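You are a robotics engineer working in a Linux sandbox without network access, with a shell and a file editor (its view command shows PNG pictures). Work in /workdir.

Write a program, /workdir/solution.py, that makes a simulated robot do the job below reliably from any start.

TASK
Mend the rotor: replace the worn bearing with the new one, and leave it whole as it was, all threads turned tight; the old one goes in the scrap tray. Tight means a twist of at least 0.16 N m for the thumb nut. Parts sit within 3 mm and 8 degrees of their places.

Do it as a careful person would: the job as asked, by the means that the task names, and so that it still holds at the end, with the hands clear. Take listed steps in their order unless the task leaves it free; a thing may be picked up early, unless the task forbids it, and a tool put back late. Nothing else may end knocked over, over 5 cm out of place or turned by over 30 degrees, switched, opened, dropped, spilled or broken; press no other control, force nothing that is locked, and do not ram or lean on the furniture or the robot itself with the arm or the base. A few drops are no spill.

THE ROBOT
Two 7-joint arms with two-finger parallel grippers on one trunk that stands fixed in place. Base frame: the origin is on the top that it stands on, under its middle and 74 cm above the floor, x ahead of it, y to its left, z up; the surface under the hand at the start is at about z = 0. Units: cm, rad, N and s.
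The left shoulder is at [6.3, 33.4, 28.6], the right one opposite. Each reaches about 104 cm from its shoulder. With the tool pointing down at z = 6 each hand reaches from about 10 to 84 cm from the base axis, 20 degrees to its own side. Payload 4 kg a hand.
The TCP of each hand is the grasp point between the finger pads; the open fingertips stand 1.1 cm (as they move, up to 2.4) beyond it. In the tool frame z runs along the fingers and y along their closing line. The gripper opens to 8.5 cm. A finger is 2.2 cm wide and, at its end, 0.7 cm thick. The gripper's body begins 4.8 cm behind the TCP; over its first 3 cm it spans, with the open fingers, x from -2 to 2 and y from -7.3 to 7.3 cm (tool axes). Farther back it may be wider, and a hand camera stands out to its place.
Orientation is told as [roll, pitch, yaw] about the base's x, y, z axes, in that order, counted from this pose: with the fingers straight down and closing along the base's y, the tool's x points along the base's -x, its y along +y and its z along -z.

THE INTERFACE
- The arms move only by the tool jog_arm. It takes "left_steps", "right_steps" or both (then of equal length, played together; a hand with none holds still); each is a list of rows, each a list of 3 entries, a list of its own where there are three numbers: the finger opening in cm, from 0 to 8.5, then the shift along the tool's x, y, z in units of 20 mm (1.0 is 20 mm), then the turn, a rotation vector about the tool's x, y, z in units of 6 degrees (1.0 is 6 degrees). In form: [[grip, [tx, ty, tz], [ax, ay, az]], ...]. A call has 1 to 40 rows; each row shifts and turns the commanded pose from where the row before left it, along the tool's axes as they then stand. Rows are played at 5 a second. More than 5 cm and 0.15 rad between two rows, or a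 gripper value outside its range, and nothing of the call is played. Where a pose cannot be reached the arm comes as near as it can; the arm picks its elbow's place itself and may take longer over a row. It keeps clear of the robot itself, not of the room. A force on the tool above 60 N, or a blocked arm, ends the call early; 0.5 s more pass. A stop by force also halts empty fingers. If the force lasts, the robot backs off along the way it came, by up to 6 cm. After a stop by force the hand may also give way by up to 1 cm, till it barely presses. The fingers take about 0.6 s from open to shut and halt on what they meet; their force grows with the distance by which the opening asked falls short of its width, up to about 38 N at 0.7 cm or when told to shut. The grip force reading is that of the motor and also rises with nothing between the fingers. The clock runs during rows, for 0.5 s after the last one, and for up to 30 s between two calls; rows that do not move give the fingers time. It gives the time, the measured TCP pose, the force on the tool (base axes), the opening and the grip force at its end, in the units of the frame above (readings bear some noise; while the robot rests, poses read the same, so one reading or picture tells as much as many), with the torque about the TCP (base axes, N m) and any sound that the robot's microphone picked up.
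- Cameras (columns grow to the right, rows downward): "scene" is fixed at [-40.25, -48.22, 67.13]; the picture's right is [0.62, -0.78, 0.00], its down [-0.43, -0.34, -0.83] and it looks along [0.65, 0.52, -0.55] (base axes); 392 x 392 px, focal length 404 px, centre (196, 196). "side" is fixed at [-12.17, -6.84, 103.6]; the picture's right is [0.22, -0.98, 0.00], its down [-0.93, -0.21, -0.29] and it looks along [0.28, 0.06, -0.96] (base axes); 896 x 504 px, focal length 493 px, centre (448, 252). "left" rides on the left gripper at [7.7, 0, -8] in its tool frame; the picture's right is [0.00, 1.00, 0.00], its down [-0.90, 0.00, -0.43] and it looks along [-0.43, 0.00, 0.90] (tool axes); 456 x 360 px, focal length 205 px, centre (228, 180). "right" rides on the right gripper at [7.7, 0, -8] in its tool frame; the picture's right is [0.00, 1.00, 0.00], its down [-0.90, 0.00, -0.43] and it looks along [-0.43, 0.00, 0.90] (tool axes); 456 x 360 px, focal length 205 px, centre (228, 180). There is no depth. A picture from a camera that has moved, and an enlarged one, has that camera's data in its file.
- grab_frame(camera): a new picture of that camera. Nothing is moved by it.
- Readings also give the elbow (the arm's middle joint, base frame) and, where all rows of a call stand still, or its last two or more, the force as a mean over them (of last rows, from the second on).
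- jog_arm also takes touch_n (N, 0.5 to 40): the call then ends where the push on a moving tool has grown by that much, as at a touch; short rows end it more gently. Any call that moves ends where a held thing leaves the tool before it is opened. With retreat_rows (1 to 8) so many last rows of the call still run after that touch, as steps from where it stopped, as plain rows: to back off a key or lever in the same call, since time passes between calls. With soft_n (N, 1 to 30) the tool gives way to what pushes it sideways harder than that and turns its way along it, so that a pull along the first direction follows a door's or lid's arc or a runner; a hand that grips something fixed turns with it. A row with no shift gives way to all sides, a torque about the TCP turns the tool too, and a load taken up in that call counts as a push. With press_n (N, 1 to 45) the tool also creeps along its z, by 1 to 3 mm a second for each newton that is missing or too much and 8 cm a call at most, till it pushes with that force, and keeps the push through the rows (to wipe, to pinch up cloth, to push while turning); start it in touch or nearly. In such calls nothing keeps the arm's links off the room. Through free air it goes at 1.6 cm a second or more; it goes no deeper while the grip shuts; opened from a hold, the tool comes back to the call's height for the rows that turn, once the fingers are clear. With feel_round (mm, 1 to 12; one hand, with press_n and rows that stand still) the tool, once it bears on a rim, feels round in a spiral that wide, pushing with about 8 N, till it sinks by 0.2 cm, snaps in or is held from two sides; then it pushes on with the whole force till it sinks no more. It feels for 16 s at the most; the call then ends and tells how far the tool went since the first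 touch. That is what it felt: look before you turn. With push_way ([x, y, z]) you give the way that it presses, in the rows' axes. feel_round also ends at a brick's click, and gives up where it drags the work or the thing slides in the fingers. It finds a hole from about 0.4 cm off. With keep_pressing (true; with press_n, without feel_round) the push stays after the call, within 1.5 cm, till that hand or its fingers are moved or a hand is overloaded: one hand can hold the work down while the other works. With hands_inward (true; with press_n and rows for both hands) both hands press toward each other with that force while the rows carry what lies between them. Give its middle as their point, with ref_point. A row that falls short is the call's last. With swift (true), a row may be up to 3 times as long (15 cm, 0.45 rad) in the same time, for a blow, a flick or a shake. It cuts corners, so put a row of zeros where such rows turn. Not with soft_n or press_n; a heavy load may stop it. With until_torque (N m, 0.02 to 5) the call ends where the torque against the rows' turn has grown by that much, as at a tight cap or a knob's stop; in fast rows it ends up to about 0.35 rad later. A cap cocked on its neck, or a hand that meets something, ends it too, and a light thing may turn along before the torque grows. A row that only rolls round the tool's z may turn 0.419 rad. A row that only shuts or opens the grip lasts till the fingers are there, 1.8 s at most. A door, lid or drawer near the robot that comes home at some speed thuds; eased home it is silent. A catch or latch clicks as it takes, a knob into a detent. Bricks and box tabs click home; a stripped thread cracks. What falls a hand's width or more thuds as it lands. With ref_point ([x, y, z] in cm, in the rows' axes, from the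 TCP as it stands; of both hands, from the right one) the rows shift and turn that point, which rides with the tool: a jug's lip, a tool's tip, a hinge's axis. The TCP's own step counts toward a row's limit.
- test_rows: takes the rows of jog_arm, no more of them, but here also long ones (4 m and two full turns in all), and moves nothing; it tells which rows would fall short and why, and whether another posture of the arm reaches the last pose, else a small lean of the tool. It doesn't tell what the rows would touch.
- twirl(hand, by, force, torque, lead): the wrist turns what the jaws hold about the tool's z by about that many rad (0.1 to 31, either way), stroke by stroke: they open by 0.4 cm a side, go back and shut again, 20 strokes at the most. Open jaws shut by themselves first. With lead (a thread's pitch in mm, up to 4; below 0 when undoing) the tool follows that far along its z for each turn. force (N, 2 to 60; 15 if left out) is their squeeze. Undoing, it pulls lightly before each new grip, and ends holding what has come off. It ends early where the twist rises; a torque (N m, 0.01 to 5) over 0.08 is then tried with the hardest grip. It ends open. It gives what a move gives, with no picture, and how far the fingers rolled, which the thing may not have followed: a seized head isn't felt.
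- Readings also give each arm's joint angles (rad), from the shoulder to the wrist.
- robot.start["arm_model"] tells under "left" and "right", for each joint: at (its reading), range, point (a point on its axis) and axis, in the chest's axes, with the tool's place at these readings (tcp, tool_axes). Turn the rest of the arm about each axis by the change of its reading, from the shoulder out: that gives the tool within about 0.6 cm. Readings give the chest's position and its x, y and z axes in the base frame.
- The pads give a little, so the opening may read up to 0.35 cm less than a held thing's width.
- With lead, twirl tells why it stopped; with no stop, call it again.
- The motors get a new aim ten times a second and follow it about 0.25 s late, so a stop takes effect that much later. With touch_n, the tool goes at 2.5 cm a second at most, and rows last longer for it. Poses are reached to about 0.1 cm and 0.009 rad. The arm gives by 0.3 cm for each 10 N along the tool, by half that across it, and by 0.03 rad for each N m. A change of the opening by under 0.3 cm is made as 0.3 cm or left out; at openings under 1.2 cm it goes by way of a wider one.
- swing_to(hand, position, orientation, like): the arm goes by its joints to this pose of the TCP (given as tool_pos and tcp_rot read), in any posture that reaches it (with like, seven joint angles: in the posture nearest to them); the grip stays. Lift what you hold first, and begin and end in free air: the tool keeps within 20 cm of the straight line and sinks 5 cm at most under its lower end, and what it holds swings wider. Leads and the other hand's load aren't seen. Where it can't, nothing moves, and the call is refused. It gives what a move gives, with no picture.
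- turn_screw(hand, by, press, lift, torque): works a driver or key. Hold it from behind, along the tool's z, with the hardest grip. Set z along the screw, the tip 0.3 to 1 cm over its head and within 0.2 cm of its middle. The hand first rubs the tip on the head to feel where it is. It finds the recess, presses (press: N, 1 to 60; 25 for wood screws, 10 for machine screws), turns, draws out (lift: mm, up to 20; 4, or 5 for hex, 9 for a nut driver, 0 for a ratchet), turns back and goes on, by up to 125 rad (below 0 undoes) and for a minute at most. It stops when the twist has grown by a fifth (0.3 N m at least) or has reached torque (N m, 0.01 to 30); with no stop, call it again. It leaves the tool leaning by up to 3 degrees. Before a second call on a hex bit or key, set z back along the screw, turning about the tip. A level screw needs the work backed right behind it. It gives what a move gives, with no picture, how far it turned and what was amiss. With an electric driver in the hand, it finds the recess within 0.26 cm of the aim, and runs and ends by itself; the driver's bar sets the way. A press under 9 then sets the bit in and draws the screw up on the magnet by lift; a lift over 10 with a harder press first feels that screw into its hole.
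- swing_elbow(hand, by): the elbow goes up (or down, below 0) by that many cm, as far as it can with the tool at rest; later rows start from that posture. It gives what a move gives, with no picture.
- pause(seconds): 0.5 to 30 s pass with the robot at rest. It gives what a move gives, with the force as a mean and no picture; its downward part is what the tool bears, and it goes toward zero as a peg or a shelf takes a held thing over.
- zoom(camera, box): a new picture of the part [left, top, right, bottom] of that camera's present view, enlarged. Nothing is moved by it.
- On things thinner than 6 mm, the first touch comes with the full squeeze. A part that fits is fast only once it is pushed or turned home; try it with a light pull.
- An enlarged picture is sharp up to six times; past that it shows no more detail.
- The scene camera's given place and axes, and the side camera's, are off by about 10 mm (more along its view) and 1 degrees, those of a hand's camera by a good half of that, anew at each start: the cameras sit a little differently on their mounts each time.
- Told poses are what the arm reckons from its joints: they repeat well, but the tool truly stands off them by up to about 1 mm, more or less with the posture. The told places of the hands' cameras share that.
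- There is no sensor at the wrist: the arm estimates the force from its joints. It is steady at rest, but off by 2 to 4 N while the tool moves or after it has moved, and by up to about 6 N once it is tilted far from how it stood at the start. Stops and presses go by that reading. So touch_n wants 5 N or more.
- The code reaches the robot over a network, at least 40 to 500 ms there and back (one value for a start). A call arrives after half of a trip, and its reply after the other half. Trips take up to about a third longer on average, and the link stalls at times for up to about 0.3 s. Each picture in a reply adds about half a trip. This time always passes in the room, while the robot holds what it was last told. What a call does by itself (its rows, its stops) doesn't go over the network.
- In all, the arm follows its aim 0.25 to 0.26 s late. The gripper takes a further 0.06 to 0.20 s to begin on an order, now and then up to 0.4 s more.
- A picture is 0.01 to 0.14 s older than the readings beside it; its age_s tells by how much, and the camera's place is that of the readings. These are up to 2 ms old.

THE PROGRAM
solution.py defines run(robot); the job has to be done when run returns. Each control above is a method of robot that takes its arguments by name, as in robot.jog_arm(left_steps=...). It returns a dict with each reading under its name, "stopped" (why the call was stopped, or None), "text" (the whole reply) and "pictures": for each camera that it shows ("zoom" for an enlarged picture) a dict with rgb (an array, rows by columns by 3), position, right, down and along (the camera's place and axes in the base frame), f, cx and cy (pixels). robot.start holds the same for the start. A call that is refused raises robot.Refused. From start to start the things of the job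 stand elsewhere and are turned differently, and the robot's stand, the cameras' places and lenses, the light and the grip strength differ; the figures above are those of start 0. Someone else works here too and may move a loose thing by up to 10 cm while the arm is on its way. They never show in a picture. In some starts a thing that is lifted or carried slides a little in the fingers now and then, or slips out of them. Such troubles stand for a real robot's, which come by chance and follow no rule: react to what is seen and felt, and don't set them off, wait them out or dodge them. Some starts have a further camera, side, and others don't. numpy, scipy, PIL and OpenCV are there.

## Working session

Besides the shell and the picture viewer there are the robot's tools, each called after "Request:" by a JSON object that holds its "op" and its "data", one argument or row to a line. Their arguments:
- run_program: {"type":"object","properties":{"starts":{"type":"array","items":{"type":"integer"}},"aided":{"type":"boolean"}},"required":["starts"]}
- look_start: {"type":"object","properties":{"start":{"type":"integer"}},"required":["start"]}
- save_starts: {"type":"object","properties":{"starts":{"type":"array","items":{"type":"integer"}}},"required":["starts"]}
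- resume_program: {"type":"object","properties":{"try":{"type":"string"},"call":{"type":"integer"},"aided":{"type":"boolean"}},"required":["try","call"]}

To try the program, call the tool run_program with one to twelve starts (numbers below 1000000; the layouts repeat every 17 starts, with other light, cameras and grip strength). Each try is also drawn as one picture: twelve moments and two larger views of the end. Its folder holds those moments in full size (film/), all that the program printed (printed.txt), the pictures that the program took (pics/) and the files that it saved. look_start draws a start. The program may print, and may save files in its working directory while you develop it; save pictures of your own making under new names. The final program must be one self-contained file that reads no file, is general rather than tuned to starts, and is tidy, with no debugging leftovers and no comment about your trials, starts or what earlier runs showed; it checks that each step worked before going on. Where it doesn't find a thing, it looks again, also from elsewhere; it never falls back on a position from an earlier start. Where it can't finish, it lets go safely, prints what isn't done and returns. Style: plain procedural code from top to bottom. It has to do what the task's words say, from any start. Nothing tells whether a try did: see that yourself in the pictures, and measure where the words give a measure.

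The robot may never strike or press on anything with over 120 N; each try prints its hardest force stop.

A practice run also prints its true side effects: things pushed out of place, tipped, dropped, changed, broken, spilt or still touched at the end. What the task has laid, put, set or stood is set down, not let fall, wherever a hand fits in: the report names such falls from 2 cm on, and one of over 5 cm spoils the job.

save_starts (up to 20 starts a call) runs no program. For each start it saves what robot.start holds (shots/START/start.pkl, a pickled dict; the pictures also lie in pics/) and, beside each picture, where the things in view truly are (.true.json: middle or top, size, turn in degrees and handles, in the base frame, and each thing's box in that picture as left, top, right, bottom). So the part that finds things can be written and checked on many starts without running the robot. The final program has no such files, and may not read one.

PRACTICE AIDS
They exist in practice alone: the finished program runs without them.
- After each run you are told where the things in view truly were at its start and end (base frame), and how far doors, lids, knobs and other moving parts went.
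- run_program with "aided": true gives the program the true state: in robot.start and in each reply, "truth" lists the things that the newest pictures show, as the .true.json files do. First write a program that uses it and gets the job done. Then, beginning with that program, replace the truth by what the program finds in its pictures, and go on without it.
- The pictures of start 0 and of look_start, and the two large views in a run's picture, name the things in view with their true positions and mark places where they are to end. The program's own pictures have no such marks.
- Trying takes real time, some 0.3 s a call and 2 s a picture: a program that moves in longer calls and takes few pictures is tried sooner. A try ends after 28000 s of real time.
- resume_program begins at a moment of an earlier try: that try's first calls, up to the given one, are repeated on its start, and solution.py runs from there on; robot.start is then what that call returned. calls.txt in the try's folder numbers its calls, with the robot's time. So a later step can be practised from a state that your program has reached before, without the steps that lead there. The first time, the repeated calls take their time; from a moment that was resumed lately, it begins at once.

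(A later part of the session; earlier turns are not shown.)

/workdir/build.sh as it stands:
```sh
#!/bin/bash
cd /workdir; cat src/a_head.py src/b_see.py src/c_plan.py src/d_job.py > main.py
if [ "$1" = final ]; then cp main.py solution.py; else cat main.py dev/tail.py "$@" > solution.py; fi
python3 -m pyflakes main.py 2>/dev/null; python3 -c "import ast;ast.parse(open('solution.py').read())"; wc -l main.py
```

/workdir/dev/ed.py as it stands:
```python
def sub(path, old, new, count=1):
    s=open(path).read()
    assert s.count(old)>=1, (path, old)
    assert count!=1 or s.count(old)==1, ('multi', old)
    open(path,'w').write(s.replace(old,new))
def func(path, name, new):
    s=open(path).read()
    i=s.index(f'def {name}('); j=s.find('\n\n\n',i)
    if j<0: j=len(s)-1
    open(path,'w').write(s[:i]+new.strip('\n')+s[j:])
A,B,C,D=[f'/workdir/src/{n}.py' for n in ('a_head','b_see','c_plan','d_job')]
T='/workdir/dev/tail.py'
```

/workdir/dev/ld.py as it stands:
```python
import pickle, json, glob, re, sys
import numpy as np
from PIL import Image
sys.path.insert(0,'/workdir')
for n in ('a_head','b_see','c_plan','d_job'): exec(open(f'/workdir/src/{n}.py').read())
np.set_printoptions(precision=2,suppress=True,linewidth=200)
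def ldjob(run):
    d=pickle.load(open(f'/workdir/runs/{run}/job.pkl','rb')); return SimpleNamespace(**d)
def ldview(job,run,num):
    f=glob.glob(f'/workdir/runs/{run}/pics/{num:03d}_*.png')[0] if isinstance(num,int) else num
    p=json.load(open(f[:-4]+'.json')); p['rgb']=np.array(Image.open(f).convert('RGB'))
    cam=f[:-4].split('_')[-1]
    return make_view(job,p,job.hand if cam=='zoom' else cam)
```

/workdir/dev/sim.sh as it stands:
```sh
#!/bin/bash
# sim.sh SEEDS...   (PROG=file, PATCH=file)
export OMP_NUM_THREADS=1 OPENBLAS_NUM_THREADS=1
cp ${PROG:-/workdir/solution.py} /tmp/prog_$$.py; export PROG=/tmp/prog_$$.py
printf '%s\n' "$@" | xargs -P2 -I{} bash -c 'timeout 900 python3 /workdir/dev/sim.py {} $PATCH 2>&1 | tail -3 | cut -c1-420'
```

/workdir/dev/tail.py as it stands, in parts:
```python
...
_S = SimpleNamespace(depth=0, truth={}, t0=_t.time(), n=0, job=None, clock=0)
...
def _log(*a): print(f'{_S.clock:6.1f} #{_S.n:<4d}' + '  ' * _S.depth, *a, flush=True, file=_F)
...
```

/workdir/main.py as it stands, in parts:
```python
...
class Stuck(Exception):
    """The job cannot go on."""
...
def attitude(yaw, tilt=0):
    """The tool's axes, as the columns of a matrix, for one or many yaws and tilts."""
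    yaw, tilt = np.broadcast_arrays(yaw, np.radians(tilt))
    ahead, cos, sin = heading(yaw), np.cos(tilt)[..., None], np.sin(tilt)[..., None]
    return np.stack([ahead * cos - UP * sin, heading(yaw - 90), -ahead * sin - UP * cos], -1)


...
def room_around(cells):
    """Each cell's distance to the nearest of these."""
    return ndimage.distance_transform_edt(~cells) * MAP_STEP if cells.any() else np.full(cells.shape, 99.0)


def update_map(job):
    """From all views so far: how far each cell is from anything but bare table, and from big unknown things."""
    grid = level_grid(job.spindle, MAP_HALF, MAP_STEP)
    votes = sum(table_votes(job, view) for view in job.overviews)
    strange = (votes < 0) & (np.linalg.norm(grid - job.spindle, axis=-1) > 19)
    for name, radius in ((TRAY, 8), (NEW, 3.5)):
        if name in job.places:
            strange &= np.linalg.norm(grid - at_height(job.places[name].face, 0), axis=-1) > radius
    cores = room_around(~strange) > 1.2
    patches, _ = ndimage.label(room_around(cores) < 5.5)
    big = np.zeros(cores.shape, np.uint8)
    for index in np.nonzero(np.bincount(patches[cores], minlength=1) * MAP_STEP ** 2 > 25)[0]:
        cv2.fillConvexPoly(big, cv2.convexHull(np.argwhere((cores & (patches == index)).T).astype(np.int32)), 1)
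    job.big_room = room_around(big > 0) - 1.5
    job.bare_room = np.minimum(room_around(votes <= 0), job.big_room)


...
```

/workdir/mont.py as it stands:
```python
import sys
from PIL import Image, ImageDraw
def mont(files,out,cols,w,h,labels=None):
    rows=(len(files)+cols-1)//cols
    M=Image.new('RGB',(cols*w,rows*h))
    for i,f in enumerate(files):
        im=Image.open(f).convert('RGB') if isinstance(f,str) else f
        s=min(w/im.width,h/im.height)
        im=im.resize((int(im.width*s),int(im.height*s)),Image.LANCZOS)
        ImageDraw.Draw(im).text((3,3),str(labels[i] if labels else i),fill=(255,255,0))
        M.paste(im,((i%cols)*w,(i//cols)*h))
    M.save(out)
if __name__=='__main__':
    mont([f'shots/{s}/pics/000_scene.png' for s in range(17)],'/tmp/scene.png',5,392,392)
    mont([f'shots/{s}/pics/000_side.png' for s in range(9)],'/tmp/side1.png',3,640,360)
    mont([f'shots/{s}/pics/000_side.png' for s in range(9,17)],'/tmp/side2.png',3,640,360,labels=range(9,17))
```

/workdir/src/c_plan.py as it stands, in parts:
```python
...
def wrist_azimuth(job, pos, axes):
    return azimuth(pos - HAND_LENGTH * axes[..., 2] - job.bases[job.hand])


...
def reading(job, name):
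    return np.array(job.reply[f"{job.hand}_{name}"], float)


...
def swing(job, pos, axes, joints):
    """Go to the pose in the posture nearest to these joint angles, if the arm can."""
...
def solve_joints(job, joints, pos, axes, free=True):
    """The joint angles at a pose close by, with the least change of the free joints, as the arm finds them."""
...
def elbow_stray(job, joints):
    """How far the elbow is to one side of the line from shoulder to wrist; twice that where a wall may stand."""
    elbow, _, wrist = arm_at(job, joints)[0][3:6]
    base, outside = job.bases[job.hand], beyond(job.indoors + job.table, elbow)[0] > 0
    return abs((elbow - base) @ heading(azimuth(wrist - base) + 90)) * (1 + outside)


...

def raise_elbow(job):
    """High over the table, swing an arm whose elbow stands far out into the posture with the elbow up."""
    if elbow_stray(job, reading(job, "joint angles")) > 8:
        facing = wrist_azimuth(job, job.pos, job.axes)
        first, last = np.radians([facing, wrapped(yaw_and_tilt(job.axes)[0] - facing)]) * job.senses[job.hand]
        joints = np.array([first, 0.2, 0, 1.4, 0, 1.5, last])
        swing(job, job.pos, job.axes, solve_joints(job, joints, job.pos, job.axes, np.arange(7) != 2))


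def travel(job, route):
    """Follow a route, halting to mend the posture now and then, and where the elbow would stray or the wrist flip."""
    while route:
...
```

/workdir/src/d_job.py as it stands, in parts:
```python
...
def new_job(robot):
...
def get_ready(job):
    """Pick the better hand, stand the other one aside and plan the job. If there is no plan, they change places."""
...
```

View /tmp/a.png

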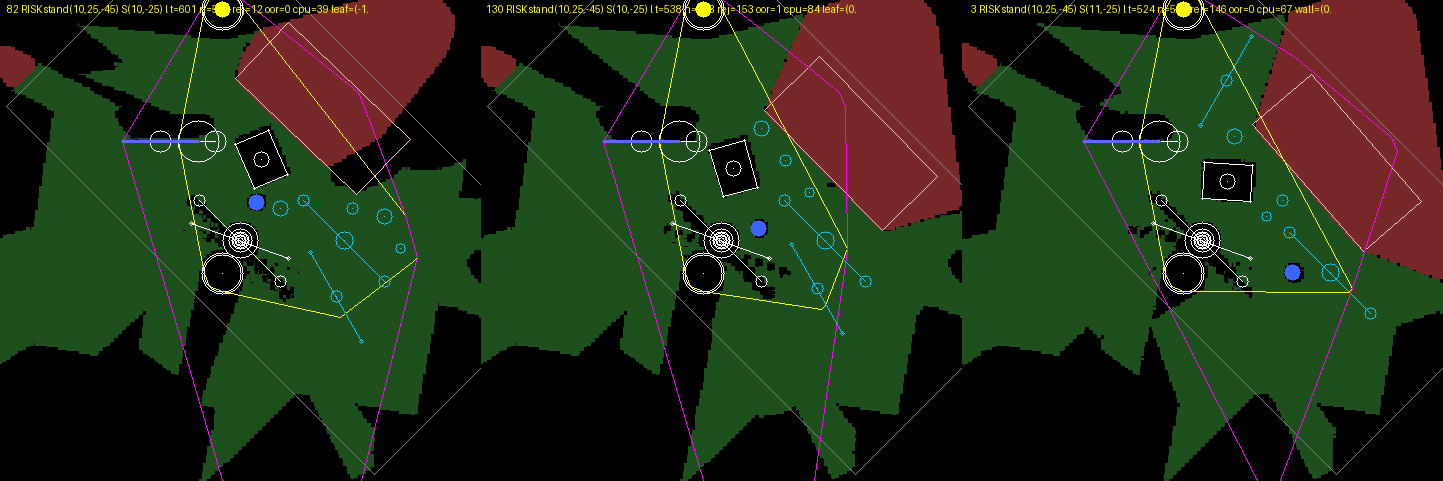

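```bash
cd /workdir; head -12 /tmp/sim/111/log.txt | cut -c1-260; cat > /tmp/p.py <<'E'
_f=m.mend_posture
def mp(job):
    if m._S.n<12: print(job.pos, m.reading(job,'joint angles'), m.elbow_stray(job,m.reading(job,'joint angles')),file=sys.stderr)
    _f(job)
m.mend_posture=mp
print(st['left_joint angles'],st['left_tool_pos'],file=sys.stderr)
E
OMP_NUM_THREADS=1 python3 dev/sim.py 111 /tmp/p.py
```

```text
   0.0 #0    hand_cost(left) -> 50.70 
   0.0 #0    hand_cost(right) -> 59.73 
   0.0 #0    stand_aside()
   5.2 #2    survey()
   5.9 #3         REFUSED swing_to range
   7.0 #5         REFUSED swing_to range
   8.1 #6         REFUSED swing_to range
   9.2 #7         REFUSED swing_to range
  10.3 #8         REFUSED swing_to range
  11.4 #9         REFUSED swing_to range
  12.5 #10        REFUSED swing_to range
  13.6 #11        REFUSED swing_to range
 111 RISK stand(-10,5,0) S(10,-5) r t=465 n=594 rej=140 oor=0 cpu=26 wall=(-4.4, 6, '') With the left hand the hand can't get at the wash arm. | [1.953, -0.524, 1.356, 1.475, 0.518, 1.759, 2.618] [41.02, 35.72, 40.64]
[32.67 44.07 40.18] [ 1.51 -0.63  1.02  1.64  0.55  1.83  2.73] 45.50807375296732
[23.88 51.88 39.68] [ 1.25 -0.82  0.82  1.71  0.62  1.98  2.86] 52.8793844123992
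[13.34 48.5  39.14] [ 0.95 -0.88  0.52  1.87  0.45  2.04  2.86] 55.7505290210923
[ 6.17 39.14 38.5 ] [ 0.73 -0.87  0.17  1.98  0.14  2.01  2.73] 48.26085365143496
[-1.01 29.78 37.86] [ 0.5  -0.87 -0.21  1.99 -0.18  2.01  2.59] 52.352886627643734
[-6.9  19.9  37.25] [ 0.24 -0.88 -0.56  1.88 -0.47  2.01  2.47] 56.96080169245104
[-4.09  8.93 36.78] [-0.06 -0.77 -0.87  1.76 -0.59  1.88  2.45] 53.60744708258986
```

```bash
cd /workdir; python3 - <<'E'
import sys; sys.path.insert(0,'/workdir/dev')
from ed import *
func(C,'raise_elbow','''
def raise_elbow(job):
    """High over the table, swing an arm whose elbow stands far out into the posture with the elbow up."""
    joints = reading(job, "joint angles")
    if elbow_stray(job, joints) > 8:
        facing, sense = wrist_azimuth(job, job.pos, job.axes), job.senses[job.hand]
        roll = np.clip(np.degrees(joints[6]) * sense, -135, 135)
        joints = np.array([np.radians(facing) * sense, 0.2, 0, 1.4, 0, 1.5, np.radians(roll) * sense])
        pose = job.pos, attitude(facing + roll)
        swing(job, *pose, solve_joints(job, joints, *pose, np.arange(7) != 2))
''')
sub(B,'''    job.big_room = room_around(big > 0) - 1.5
''','''    unseen = (room_around(votes != 0) > 1.2) & (room_around(big > 0) < 7)  # it may go on there
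    job.big_room = room_around(unseen | (big > 0)) - 1.5
''')
E
./build.sh; export OMP_NUM_THREADS=1; dev/sim.sh 111 82; (dev/sim.sh $(seq 0 16) > /tmp/sim_real.txt); sort -n /tmp/sim_real.txt; sort -n /tmp/sim_pre.txt | head -17
```

```text
1515 main.py
 111 ok   stand(-10,5,0) S(10,-5) l t=431 n=386 rej=0 oor=0 cpu=20  
  82 ok   stand(10,25,-45) S(10,-25) l t=558 n=485 rej=33 oor=0 cpu=42  
   0 ok   stand(-10,5,-0) S(10,-5) l t=431 n=383 rej=0 oor=0 cpu=21  
   1 ok   stand(-10,5,-0) S(10,-5) l t=411 n=377 rej=0 oor=0 cpu=21  
   2 ok   stand(-10,5,-0) S(10,-5) l t=440 n=392 rej=0 oor=0 cpu=21  
   3 ok   stand(10,25,-45) S(11,-25) l t=529 n=527 rej=93 oor=0 cpu=63  
   4 ok   stand(-10,5,-0) S(10,-5) l t=436 n=388 rej=0 oor=0 cpu=25  
   5 ok   stand(-10,5,-0) S(10,-5) l t=420 n=378 rej=0 oor=0 cpu=20  
   6 ok   stand(15,10,-180) S(15,10) r t=496 n=471 rej=9 oor=0 cpu=27  
   7 ok   stand(-10,-5,-0) S(10,5) r t=424 n=380 rej=0 oor=0 cpu=18  
   8 ok   stand(-10,5,-0) S(10,-5) l t=438 n=387 rej=0 oor=0 cpu=19  
   9 ok   stand(15,0,-180) S(15,0) l t=463 n=429 rej=0 oor=0 cpu=18  
  10 ok   stand(-10,-5,-0) S(10,5) r t=401 n=377 rej=12 oor=0 cpu=15  
  11 ok   stand(-10,5,-0) S(10,-5) l t=436 n=383 rej=0 oor=0 cpu=18  
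  12 RISK stand(10,-15,45) S(3,18) r t=527 n=443 rej=0 oor=0 cpu=33 leaf=(0.9, 273, '') room=(0.5, 33, '') 
  13 ok   stand(-10,0,-0) S(10,0) l t=435 n=385 rej=0 oor=0 cpu=17  
  14 ok   stand(-10,5,-0) S(10,-5) l t=426 n=383 rej=0 oor=0 cpu=17  
  15 ok   stand(-10,-5,-0) S(10,5) r t=419 n=375 rej=0 oor=0 cpu=19  
  16 ok   stand(10,-5,-180) S(10,-5) l t=506 n=500 rej=36 oor=0 cpu=30  
  37 ok   stand(20,-15,180) S(20,-15) l t=454 n=428 rej=0 oor=0 cpu=20  
  38 ok   stand(10,25,-45) S(10,-25) l t=554 n=471 rej=0 oor=0 cpu=47  
  39 ok   stand(-10,0,0) S(10,0) r t=454 n=407 rej=12 oor=0 cpu=20  
  40 ok   stand(-10,5,0) S(10,-5) l t=482 n=466 rej=11 oor=1 cpu=33  
  41 ok   stand(25,-5,180) S(25,-5) l t=448 n=422 rej=0 oor=0 cpu=21  
  42 RISK stand(10,25,-45) S(10,-25) l t=526 n=587 rej=137 oor=2 cpu=70 leaf=(-1.7, 285, 'slide ring') 
  43 ok   stand(15,-5,135) S(14,7) r t=525 n=466 rej=0 oor=0 cpu=22  
  44 ok   stand(-10,5,0) S(10,-5) l t=414 n=387 rej=0 oor=0 cpu=19  
  45 ok   stand(20,0,180) S(20,0) r t=444 n=416 rej=0 oor=0 cpu=28  
  46 ok   stand(10,25,-45) S(10,-25) l t=549 n=570 rej=99 oor=0 cpu=78  
  47 RISK stand(10,25,-45) S(10,-25) l t=563 n=582 rej=91 oor=0 cpu=88 room=(0.3, 36, '') 
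  48 ok   stand(-10,-10,0) S(10,10) r t=411 n=387 rej=0 oor=0 cpu=15  
  49 FAIL stand(15,-15,180) S(15,-15) l t=343 n=313 rej=0 oor=0 cpu=17  Stopped: the hand can't get at the worn bearing. | 
  50 ok   stand(10,25,-45) S(10,-25) l t=577 n=550 rej=61 oor=0 cpu=60  
  51 FAIL stand(-10,-5,0) S(10,5) l t=304 n=376 rej=44 oor=2 cpu=45  With the right hand there is no room to lay down the slide ring. | With the left hand the nut isn't where it seemed to be. | Stopped: neither hand can do the job. | 
  52 FAIL stand(-10,-10,0) S(10,10) l t=218 n=542 rej=293 oor=1 cpu=44  With the right hand there is no room to lay down the wash arm. | With the left hand the nut can't be seen from enough sides. | Stopped: neither hand can do the job. | 
  53 ok   stand(20,15,180) S(20,15) r t=488 n=440 rej=0 oor=0 cpu=19  
```

```bash
cd /workdir; grep -E "#(26[5-9]|27[0-9]|3[0-5]) " /tmp/sim/12/log.txt | cut -c1-220; python3 dev/simshow.py 12 025_start114 025_start131 6 16 9
```

```text
  35.1 #33     approach(<hold thumb nut t0 a0 s0>, [ 1.22 21.16 14.3 ], 122.95, [rotor], 0) -> 122.95 q=[ 1.54  0.7  -0.21  1.37  0.15  1.08  0.37]
 313.0 #265        approach(<hold new bearing t-30 a0 s0>, [15.4  3.8  1.2], <(24,)>, [new bearing]) -> 300.00 q=[ 1.63  0.02 -0.04  2.25  0.    0.87 -2.45]
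 313.0 #265      choose_spot(<hold new bearing t0 a0 s0>, <hold new bearing t-30 a0 s0>) -> True <place [15.4  3.8  1.2] 0.0>
 320.0 #269           elbow [16.4, -15.8, 65.6] -> [10.2, -15.0, 66.4] dp [0. 0. 0.] dt 2.0 [ 1.06  0.5  -0.47  1.64  0.25  1.06 -0.29] [ 1.37  0.45  0.    1.65  0.    1.04 -0.06] []
 322.2 #271      approach(<hold new bearing t0 a0 s0>, [15.4  3.8  1.2], <(24,)>, [new bearing], 3.30) -> 75.00 q=[ 1.32  0.57  0.    2.06 -0.    0.51 -0.01]
 326.2 #273      lower(2.35) -> 0.00 p=[15.4   3.8   2.35] F=[0. 0. 0.] M=[0.  0.  0.3] w=4.2 g=30.0 
 326.9 #274      let_go() -> None Mz=0.0 new bearing: 
 328.8 #275      end lay_aside -> True 
 328.8 #275    take(new bearing)
 328.8 #275      pick(new bearing)
 328.8 #276          approach(<hold new bearing t-30 a0 s0>, [15.4  3.8  1.2], <(24,)>, [new bearing]) -> 300.00 q=[ 1.32  0.3   0.    1.89 -0.    0.95 -0.01]
 328.8 #276        choose_hold(new bearing, <place [15.4  3.8  1.2] 75.0>, [new bearing]) -> <hold new bearing t-30 a0 s0> 
```

View /tmp/a.png

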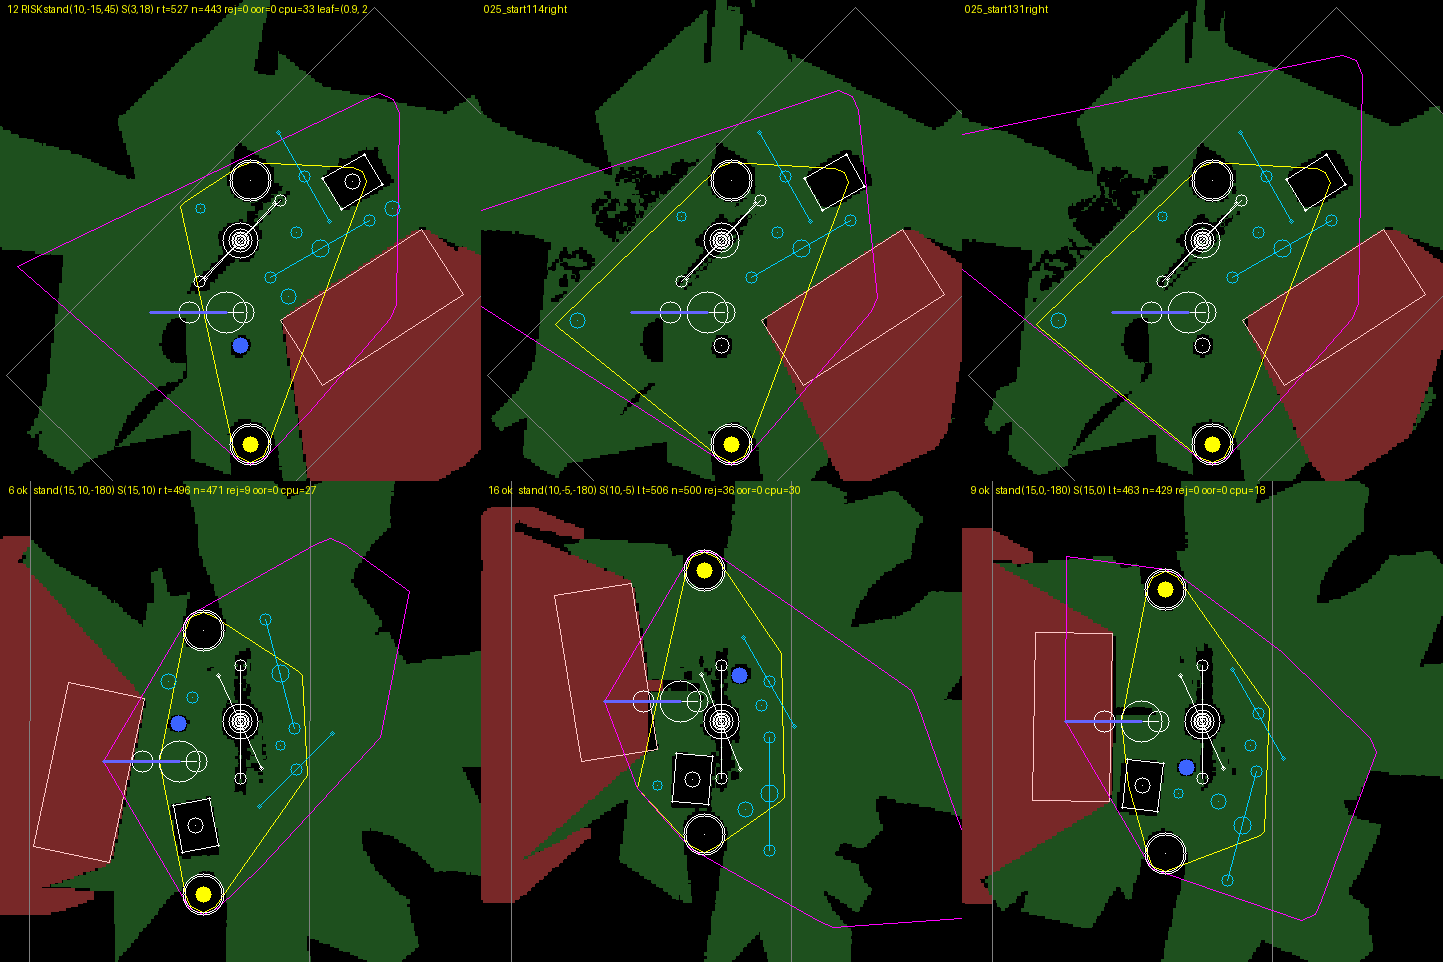

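```bash
cd /workdir; cat > dev/x_park.py <<'E'


_survey, _plan, _tries = survey, plan, []
def survey(job):
    _log('PARKED', {h: (job.reply[h + '_tool_pos'], job.reply[h + '_elbow'], job.reply[h + '_joint angles']) for h in job.bases})
    if not (abs(job.robot.start['left_tool_pos'][0] - 36.01) < 0.02 or abs(job.robot.start['left_tool_pos'][0] - 41.02) < 0.02): raise KeyError('parked')
    _survey(job)
def plan(job):
    _tries.append(1)
    if len(_tries) == 1: raise Stuck('forced')
    _plan(job)
def _run(robot):
    job = new_job(robot)
    try: get_ready(job)
    except KeyError: pass
    print('done')
E
./build.sh dev/x_park.py
```

```text
1515 main.py
```

Request:
{"op": "run_program", "data": {
  "starts": [118,95,80,105,97,0,7],
  "aided": false
}}

```text
start 118: the program ran to its end; ended at 10 s after 2 calls; force stops 0; side effects: none; picture: runs/027_start118/film.png
truly, at the start (base frame, cm): new bearing middle [14.8, 6.6, 0.6], turned -117.0 degrees; wash arm middle [10.2, -5.0, 6.0], turned 90.0 degrees; slide ring middle [10.2, -5.0, 9.7], turned 90.0 degrees; rinse arm middle [10.2, -5.0, 11.3], turned 115.0 degrees; thumb nut middle [10.2, -5.0, 13.1], turned 90.0 degrees; scrap tray top [3.1, -19.3, 0.4], turned 85.0 degrees
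truly, at the end (base frame, cm): new bearing middle [14.8, 6.6, 0.6], turned -117.0 degrees; wash arm middle [10.2, -5.0, 6.0], turned 90.0 degrees; slide ring middle [10.2, -5.0, 9.7], turned 90.0 degrees; rinse arm middle [10.2, -5.0, 11.3], turned 115.0 degrees; thumb nut middle [10.2, -5.0, 13.1], turned 90.0 degrees; scrap tray top [3.1, -19.3, 0.4], turned 85.0 degrees
done

start 95: the program ran to its end; ended at 9 s after 2 calls; force stops 0; side effects: none; picture: runs/027_start95/film.png
truly, at the start (base frame, cm): new bearing middle [22.9, 1.5, 0.6], turned 103.0 degrees; wash arm middle [9.8, 5.0, 6.0], turned -90.0 degrees; slide ring middle [9.8, 5.0, 9.7], turned -90.0 degrees; rinse arm middle [9.8, 5.0, 11.3], turned -65.0 degrees; thumb nut middle [9.8, 5.0, 13.1], turned -90.0 degrees; scrap tray top [26.1, 31.1, 0.4], turned -128.0 degrees; leaflet middle [49.8, 9.3, 13.3], turned -91.0 degrees; scrap tray middle [26.1, 31.1, 1.3], turned -128.0 degrees
truly, at the end (base frame, cm): new bearing middle [22.9, 1.5, 0.6], turned 103.0 degrees; wash arm middle [9.8, 5.0, 6.0], turned -90.0 degrees; slide ring middle [9.8, 5.0, 9.7], turned -90.0 degrees; rinse arm middle [9.8, 5.0, 11.3], turned -65.0 degrees; thumb nut middle [9.8, 5.0, 13.1], turned -90.0 degrees; scrap tray top [26.1, 31.1, 0.4], turned -128.0 degrees; leaflet middle [49.8, 9.3, 13.3], turned -91.0 degrees
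done

start 80: the program ran to its end; ended at 9 s after 2 calls; force stops 0; side effects: none; picture: runs/027_start80/film.png
truly, at the start (base frame, cm): new bearing middle [3.5, -8.3, 0.6], turned 48.0 degrees; wash arm middle [3.4, 17.8, 6.0], turned -135.0 degrees; slide ring middle [3.4, 17.8, 9.7], turned -146.0 degrees; rinse arm middle [3.4, 17.8, 11.3], turned -133.0 degrees; thumb nut middle [3.4, 17.8, 13.1], turned -135.0 degrees; scrap tray top [31.6, 32.6, 0.4], turned -149.0 degrees; leaflet middle [36.5, 1.2, 13.3], turned -147.0 degrees; scrap tray middle [31.6, 32.6, 1.3], turned -149.0 degrees
truly, at the end (base frame, cm): new bearing middle [3.5, -8.3, 0.6], turned 48.0 degrees; wash arm middle [3.4, 17.8, 6.0], turned -135.0 degrees; slide ring middle [3.4, 17.8, 9.7], turned -146.0 degrees; rinse arm middle [3.4, 17.8, 11.3], turned -133.0 degrees; thumb nut middle [3.4, 17.8, 13.1], turned -135.0 degrees; scrap tray top [31.6, 32.6, 0.4], turned -149.0 degrees; leaflet middle [36.5, 1.2, 13.3], turned -147.0 degrees; scrap tray middle [31.6, 32.6, 1.3], turned -149.0 degrees
done

start 105: the program ran to its end; ended at 12 s after 3 calls; force stops 0; side effects: none; picture: runs/027_start105/film.png
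truly, at the start (base frame, cm): new bearing middle [33.1, -32.7, 0.6], turned -63.0 degrees; wash arm middle [10.5, -24.9, 6.0], turned -45.0 degrees; slide ring middle [10.5, -24.9, 9.7], turned -45.0 degrees; rinse arm middle [10.5, -24.9, 11.3], turned -20.0 degrees; thumb nut middle [10.5, -24.9, 13.1], turned -45.0 degrees; worn bearing middle [10.5, -24.9, 4.1], turned -45.0 degrees; scrap tray top [16.9, -10.1, 0.4], turned 177.0 degrees; leaflet middle [43.7, -6.2, 13.3], turned -51.0 degrees; scrap tray middle [16.9, -10.1, 1.3], turned 177.0 degrees; lid middle [74.5, -31.6, 10.6], turned -39.0 degrees
truly, at the end (base frame, cm): new bearing middle [33.1, -32.7, 0.6], turned -63.0 degrees; wash arm middle [10.5, -24.9, 6.0], turned -45.0 degrees; slide ring middle [10.5, -24.9, 9.7], turned -45.0 degrees; rinse arm middle [10.5, -24.9, 11.3], turned -20.0 degrees; thumb nut middle [10.5, -24.9, 13.1], turned -45.0 degrees; worn bearing middle [10.5, -24.9, 4.1], turned -45.0 degrees; scrap tray top [16.9, -10.1, 0.4], turned 177.0 degrees; leaflet middle [43.7, -6.2, 13.3], turned -51.0 degrees; scrap tray middle [16.9, -10.1, 1.3], turned 177.0 degrees
done

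start 97: the program ran to its end; ended at 10 s after 2 calls; force stops 0; side effects: none; picture: runs/027_start97/film.png
truly, at the start (base frame, cm): new bearing middle [3.5, -8.3, 0.6], turned 48.0 degrees; wash arm middle [3.4, 17.8, 6.0], turned -135.0 degrees; slide ring middle [3.4, 17.8, 9.7], turned -146.0 degrees; rinse arm middle [3.4, 17.8, 11.3], turned -133.0 degrees; thumb nut middle [3.4, 17.8, 13.1], turned -135.0 degrees; scrap tray top [31.6, 32.6, 0.4], turned -149.0 degrees; leaflet middle [36.5, 1.2, 13.3], turned -147.0 degrees; scrap tray middle [31.6, 32.6, 1.3], turned -149.0 degrees
truly, at the end (base frame, cm): new bearing middle [3.5, -8.3, 0.6], turned 48.0 degrees; wash arm middle [3.4, 17.8, 6.0], turned -135.0 degrees; slide ring middle [3.4, 17.8, 9.7], turned -146.0 degrees; rinse arm middle [3.4, 17.8, 11.3], turned -133.0 degrees; thumb nut middle [3.4, 17.8, 13.1], turned -135.0 degrees; scrap tray top [31.6, 32.6, 0.4], turned -149.0 degrees; leaflet middle [36.5, 1.2, 13.3], turned -147.0 degrees; scrap tray middle [31.6, 32.6, 1.3], turned -149.0 degrees
done

start 0: the program ran to its end; ended at 280 s after 191 calls; force stops 0; side effects: none; picture: runs/027_start0/film.png
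truly, at the start (base frame, cm): new bearing middle [7.6, -20.1, 0.6], turned -156.0 degrees; wash arm middle [9.8, -5.0, 6.0], turned -90.0 degrees; spacer middle [9.8, -5.0, 8.3], turned -90.0 degrees; slide ring middle [9.8, -5.0, 9.7], turned -90.0 degrees; rinse arm middle [9.8, -5.0, 11.3], turned -65.0 degrees; thumb nut middle [9.8, -5.0, 13.1], turned -90.0 degrees; worn bearing middle [9.8, -5.0, 4.1], turned -90.0 degrees; scrap tray top [24.9, 25.9, 0.4], turned -76.0 degrees; leaflet middle [47.8, 3.0, 13.3], turned -95.0 degrees; lid middle [50.3, -55.0, 10.6], turned -84.0 degrees; soda crystals tub middle [50.3, -55.0, 5.4], turned -84.0 degrees
truly, at the end (base frame, cm): new bearing middle [7.6, -20.1, 0.6], turned -156.0 degrees; wash arm middle [9.8, -5.0, 6.0], turned -90.0 degrees; spacer middle [9.8, -5.0, 8.3], turned -90.0 degrees; slide ring middle [9.8, -5.0, 9.7], turned -90.0 degrees; rinse arm middle [9.8, -5.0, 11.3], turned -65.0 degrees; thumb nut middle [9.8, -5.0, 13.1], turned -90.0 degrees; worn bearing middle [9.8, -5.0, 4.1], turned -90.0 degrees; scrap tray top [24.9, 25.9, 0.4], turned -76.0 degrees; leaflet middle [47.8, 3.0, 13.3], turned -95.0 degrees; scrap tray middle [24.9, 25.9, 1.3], turned -76.0 degrees
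With the left hand forced.
done

start 7: the program ran to its end; ended at 187 s after 166 calls; force stops 0; side effects: none; picture: runs/027_start7/film.png
truly, at the start (base frame, cm): new bearing middle [27.5, -18.5, 0.6], turned 72.0 degrees; wash arm middle [9.8, 5.0, 6.0], turned -90.0 degrees; spacer middle [9.8, 5.0, 8.3], turned -90.0 degrees; slide ring middle [9.8, 5.0, 9.7], turned -90.0 degrees; rinse arm middle [9.8, 5.0, 11.3], turned -65.0 degrees; thumb nut middle [9.8, 5.0, 13.1], turned -90.0 degrees; scrap tray top [23.6, 25.1, 0.4], turned -127.0 degrees; leaflet middle [50.0, -6.7, 13.3], turned -97.0 degrees; scrap tray middle [23.6, 25.1, 1.3], turned -127.0 degrees
truly, at the end (base frame, cm): new bearing middle [27.5, -18.5, 0.6], turned 72.0 degrees; wash arm middle [9.8, 5.0, 6.0], turned -90.0 degrees; spacer middle [9.8, 5.0, 8.3], turned -90.0 degrees; slide ring middle [9.8, 5.0, 9.7], turned -90.0 degrees; rinse arm middle [9.8, 5.0, 11.3], turned -65.0 degrees; thumb nut middle [9.8, 5.0, 13.1], turned -90.0 degrees; scrap tray top [23.6, 25.1, 0.4], turned -127.0 degrees; scrap tray middle [23.6, 25.1, 1.3], turned -127.0 degrees; leaflet middle [50.0, -6.7, 13.3], turned -97.0 degrees
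With the right hand forced.
done
```

```bash
cd /workdir; ./build.sh; for d in runs/027_*; do echo == $d; grep -E "PARKED|!!|REFUSED|swing_home|elbow \[|survey|end plan|stand_aside" $d/log.txt | cut -c1-330 | head -24; done
```

```text
1515 main.py
== runs/027_start0
   0.0 #0    stand_aside()
   8.3 #2    PARKED {'left': ([36.01, 10.82, 41.94], [11.29, 30.09, 70.21], [0.59, 0.145, -0.052, 1.342, 0.009, 1.655, 2.499]), 'right': ([11.02, 12.57, 89.04], [8.71, -33.89, 70.59], [2.541, -0.077, 0.869, 0.613, 0.227, 1.274, 2.864])}
   8.3 #2    survey()
  62.0 #43          elbow [14.9, 19.9, 67.58] -> [8.11, 19.48, 68.41] dp [ 0.01 -0.04  0.06] dt 2.6 [ 1.01  0.39 -0.59  1.84  0.26  0.98  0.57] [ 1.46  0.33  0.01  1.85 -0.01  0.96  0.84] []
  70.3 #51     end survey -> None S=[ 9.74 -5.01  0.  ]  fault=[ 0.2  -0.59  1.    0.56  0.31  0.28] rinse -65.0  wash 90.0 
  70.3 #51   swing_home(left)
  77.3 #53        elbow [8.51, 26.39, 70.1] -> [11.32, 30.11, 70.2] dp [26.26 15.85  5.95] dt 3.9 [ 1.29  0.17 -0.22  1.5   0.04  1.47  1.55] [ 0.59  0.14 -0.05  1.34  0.01  1.66  2.5 ] []
  77.3 #53   swing_home(right)
  82.3 #55        elbow [8.71, -33.89, 70.59] -> [17.89, -50.89, 64.81] dp [ 26.65 -38.96 -54.41] dt 3.9 [ 2.54 -0.08  0.87  0.61  0.23  1.27  2.86] [ 2.11 -0.55  1.28  1.73  0.53  1.58  2.27] []
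  82.3 #55   stand_aside()
  89.2 #57   PARKED {'left': ([10.41, -12.8, 88.88], [6.1, 33.9, 70.71], [0.942, -0.009, -0.508, 0.579, -0.023, 1.267, 2.515]), 'right': ([37.73, -26.39, 34.68], [17.89, -50.89, 64.81], [2.114, -0.55, 1.276, 1.728, 0.525, 1.585, 2.267])}
  89.2 #57   survey()
  96.7 #59        elbow [17.72, -50.6, 65.0] -> [7.3, -33.1, 70.61] dp [0.01 0.02 0.01] dt 5.9 [ 2.11 -0.54  1.26  1.69  0.52  1.62  2.28] [ 0.41  0.02  0.21  1.67 -0.    1.45  2.29] []
 130.7 #84          elbow [11.19, -27.42, 70.0] -> [6.8, -27.8, 70.29] dp [-0.   -0.04  0.02] dt 2.8 [ 0.92  0.19 -0.74  2.11  0.17  0.9  -2.15] [ 1.52  0.13 -0.04  2.13  0.    0.89 -1.96] []
 157.4 #107    end survey -> None S=[ 9.89 -4.96  0.  ]  fault=[-0.3  -0.47  0.46 -0.39 -0.28  0.46] rinse -65.0  wash -90.0 
 200.4 #144             elbow [13.11, -12.82, 64.81] -> [8.1, -12.88, 65.5] dp [ 0.02 -0.02  0.  ] dt 2.1 [ 1.26  0.54 -0.41  1.72 -0.41  0.8   1.55] [ 1.49  0.5  -0.07  1.72 -0.63  0.89  1.73] []
 225.9 #160             elbow [-1.31, -18.49, 67.4] -> [7.79, -19.89, 68.51] dp [ 0.01 -0.    0.01] dt 3.1 [ 2.08  0.38  0.79  1.97  0.09  0.72 -1.14] [ 1.48  0.32  0.    1.94  0.47  0.81 -1.53] []
 279.7 #191    end plan -> None 
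== runs/027_start105
   0.0 #0    stand_aside()
  11.7 #3         elbow [6.0, -33.89, 70.68] -> [-2.7, -48.69, 66.6] dp [-14.63 -26.44   9.01] dt 2.8 [ 0.89 -0.02 -0.15  0.58 -0.03  1.27 -2.69] [ 1.03 -0.44  0.04  0.53 -0.06  1.48 -2.67] []
  11.7 #3    PARKED {'left': ([37.14, -6.07, 34.23], [17.91, 18.79, 66.4], [0.904, 0.456, 0.014, 1.152, -0.007, 1.534, 2.251]), 'right': ([13.62, -19.3, 98.0], [-2.7, -48.69, 66.6], [1.033, -0.443, 0.035, 0.529, -0.059, 1.482, -2.669])}
== runs/027_start118
   0.0 #0    stand_aside()
   1.8 #1         !! jog_arm ['head pan, tilt: [-0.536, 1.182]']
   9.5 #2         !! jog_arm ['head pan, tilt: [-0.536, 1.182]']
   9.5 #2    PARKED {'left': ([36.91, -7.22, 40.36], [19.42, 18.21, 65.59], [0.86, 0.496, -0.108, 0.897, 0.052, 1.752, 2.196]), 'right': ([11.92, 12.5, 88.99], [5.91, -34.21, 70.61], [0.979, -0.019, -0.417, 0.593, -0.047, 1.255, -2.665])}
== runs/027_start7
   0.0 #0    stand_aside()
   7.9 #2    PARKED {'left': ([12.64, -12.32, 89.0], [11.22, 33.58, 70.31], [2.875, -0.136, 0.984, 0.625, 0.504, 1.295, 3.056]), 'right': ([37.21, -5.2, 39.79], [14.33, -26.61, 69.3], [0.705, 0.253, -0.026, 1.274, 0.005, 1.618, 2.41])}
   7.9 #2    survey()
  47.9 #43          elbow [13.98, -20.0, 67.8] -> [7.8, -19.61, 68.4] dp [-0.01  0.   -0.04] dt 2.2 [ 1.06  0.38 -0.52  1.84  0.23  0.98  0.57] [ 1.48  0.33  0.04  1.85 -0.02  0.96  0.81] []
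  53.8 #51     end survey -> None S=[9.79 4.94 0.  ]  fault=[-0.05 -0.19  1.48  0.56 -0.22 -0.07] rinse -65.0  wash 89.5 
  53.8 #51   swing_home(right)
  59.6 #53        elbow [8.3, -26.41, 70.11] -> [14.18, -26.61, 69.4] dp [ 27.45 -10.23   3.78] dt 3.3 [ 1.31  0.17 -0.19  1.51  0.03  1.47  1.53] [ 0.72  0.25 -0.01  1.28  0.    1.61  2.42] []
  59.6 #53   swing_home(left)
  63.9 #55        elbow [11.1, 33.49, 70.4] -> [15.0, 52.3, 64.9] dp [ 28.31  48.06 -48.43] dt 3.5 [ 2.88 -0.13  0.99  0.62  0.5   1.3   3.06] [ 1.96 -0.55  1.34  1.48  0.53  1.77  2.6 ] []
  63.9 #55   stand_aside()
  69.3 #57   PARKED {'left': ([41.02, 35.69, 40.6], [15.1, 52.21, 64.89], [1.963, -0.543, 1.339, 1.475, 0.532, 1.772, 2.595]), 'right': ([10.6, 12.86, 88.99], [6.29, -33.7, 70.72], [1.009, -0.003, -0.44, 0.571, -0.023, 1.271, 2.424])}
  69.3 #57   survey()
  76.2 #59        elbow [15.0, 52.19, 64.91] -> [9.69, 33.61, 70.51] dp [ 0.03  0.01 -0.01] dt 5.9 [ 1.96 -0.54  1.34  1.48  0.53  1.77  2.6 ] [-0.02  0.09  0.07  1.45 -0.    1.61  2.36] []
  95.7 #74        elbow [0.41, 34.9, 70.31] -> [5.61, 36.2, 70.51] dp [ 0.04 -0.05  0.01] dt 3.9 [ 0.17 -0.13 -1.09  1.74 -0.11  1.47 -0.86] [ 1.29 -0.07 -0.13  1.76 -0.01  1.45 -1.03] []
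 124.1 #108    end survey -> None S=[9.87 4.96 0.  ]  fault=[-0.29  0.14  0.79 -0.15 -0.37  0.45] rinse -65.0  wash 90.0 
 186.3 #166    end plan -> None 
== runs/027_start80
   0.0 #0    stand_aside()
   9.0 #2    PARKED {'left': ([-0.66, -12.35, 88.99], [5.98, 34.19, 70.71], [0.845, -0.01, -0.817, 0.581, -0.054, 1.26, -2.84]), 'right': ([37.09, 6.36, 29.82], [18.31, -18.3, 65.99], [0.904, 0.473, 0.009, 1.267, -0.003, 1.403, 2.246])}
== runs/027_start95
   0.0 #0    stand_aside()
   8.8 #2    PARKED {'left': ([12.29, -12.48, 88.92], [5.79, 34.1, 70.69], [0.81, -0.014, -0.572, 0.586, -0.054, 1.26, -2.653]), 'right': ([37.13, 5.73, 37.03], [17.4, -18.7, 66.5], [0.927, 0.45, 0.066, 1.072, -0.028, 1.621, 2.272])}
== runs/027_start97
   0.0 #0    stand_aside()
   9.8 #2         !! jog_arm ["left hand out of reach, approached as far as the arm can: row 38 (row 38: the arm would meet the robot's body; short by 0.7 cm and 0.017 rad)"]
   9.8 #2    PARKED {'left': ([-4.61, -11.38, 88.9], [5.5, 34.49, 70.6], [0.737, -0.019, -0.965, 0.586, -0.106, 1.26, -2.505]), 'right': ([37.68, 0.2, 29.87], [16.71, -22.2, 67.81], [0.824, 0.368, 0.026, 1.426, -0.01, 1.346, 2.344])}
```

View /workdir/runs/027_start0/film.png

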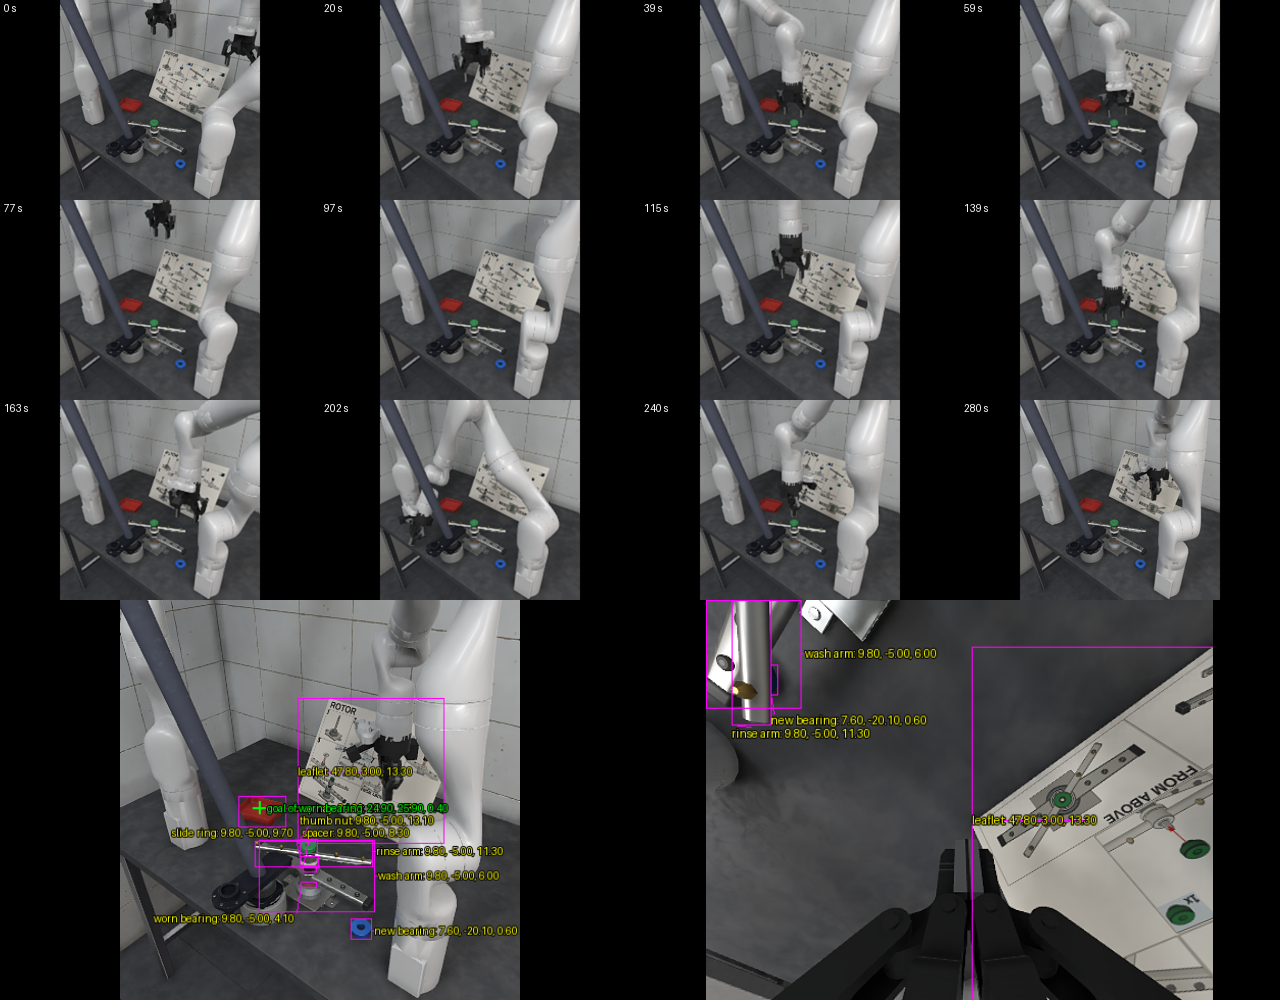

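```bash
cd /workdir; ./build.sh; cp -r src dev/src_028; (nohup dev/sim.sh $(seq 17 156) > /tmp/sim_028.txt 2>&1 &) ; sleep 1; echo started
```

```text
1515 main.py
started
```

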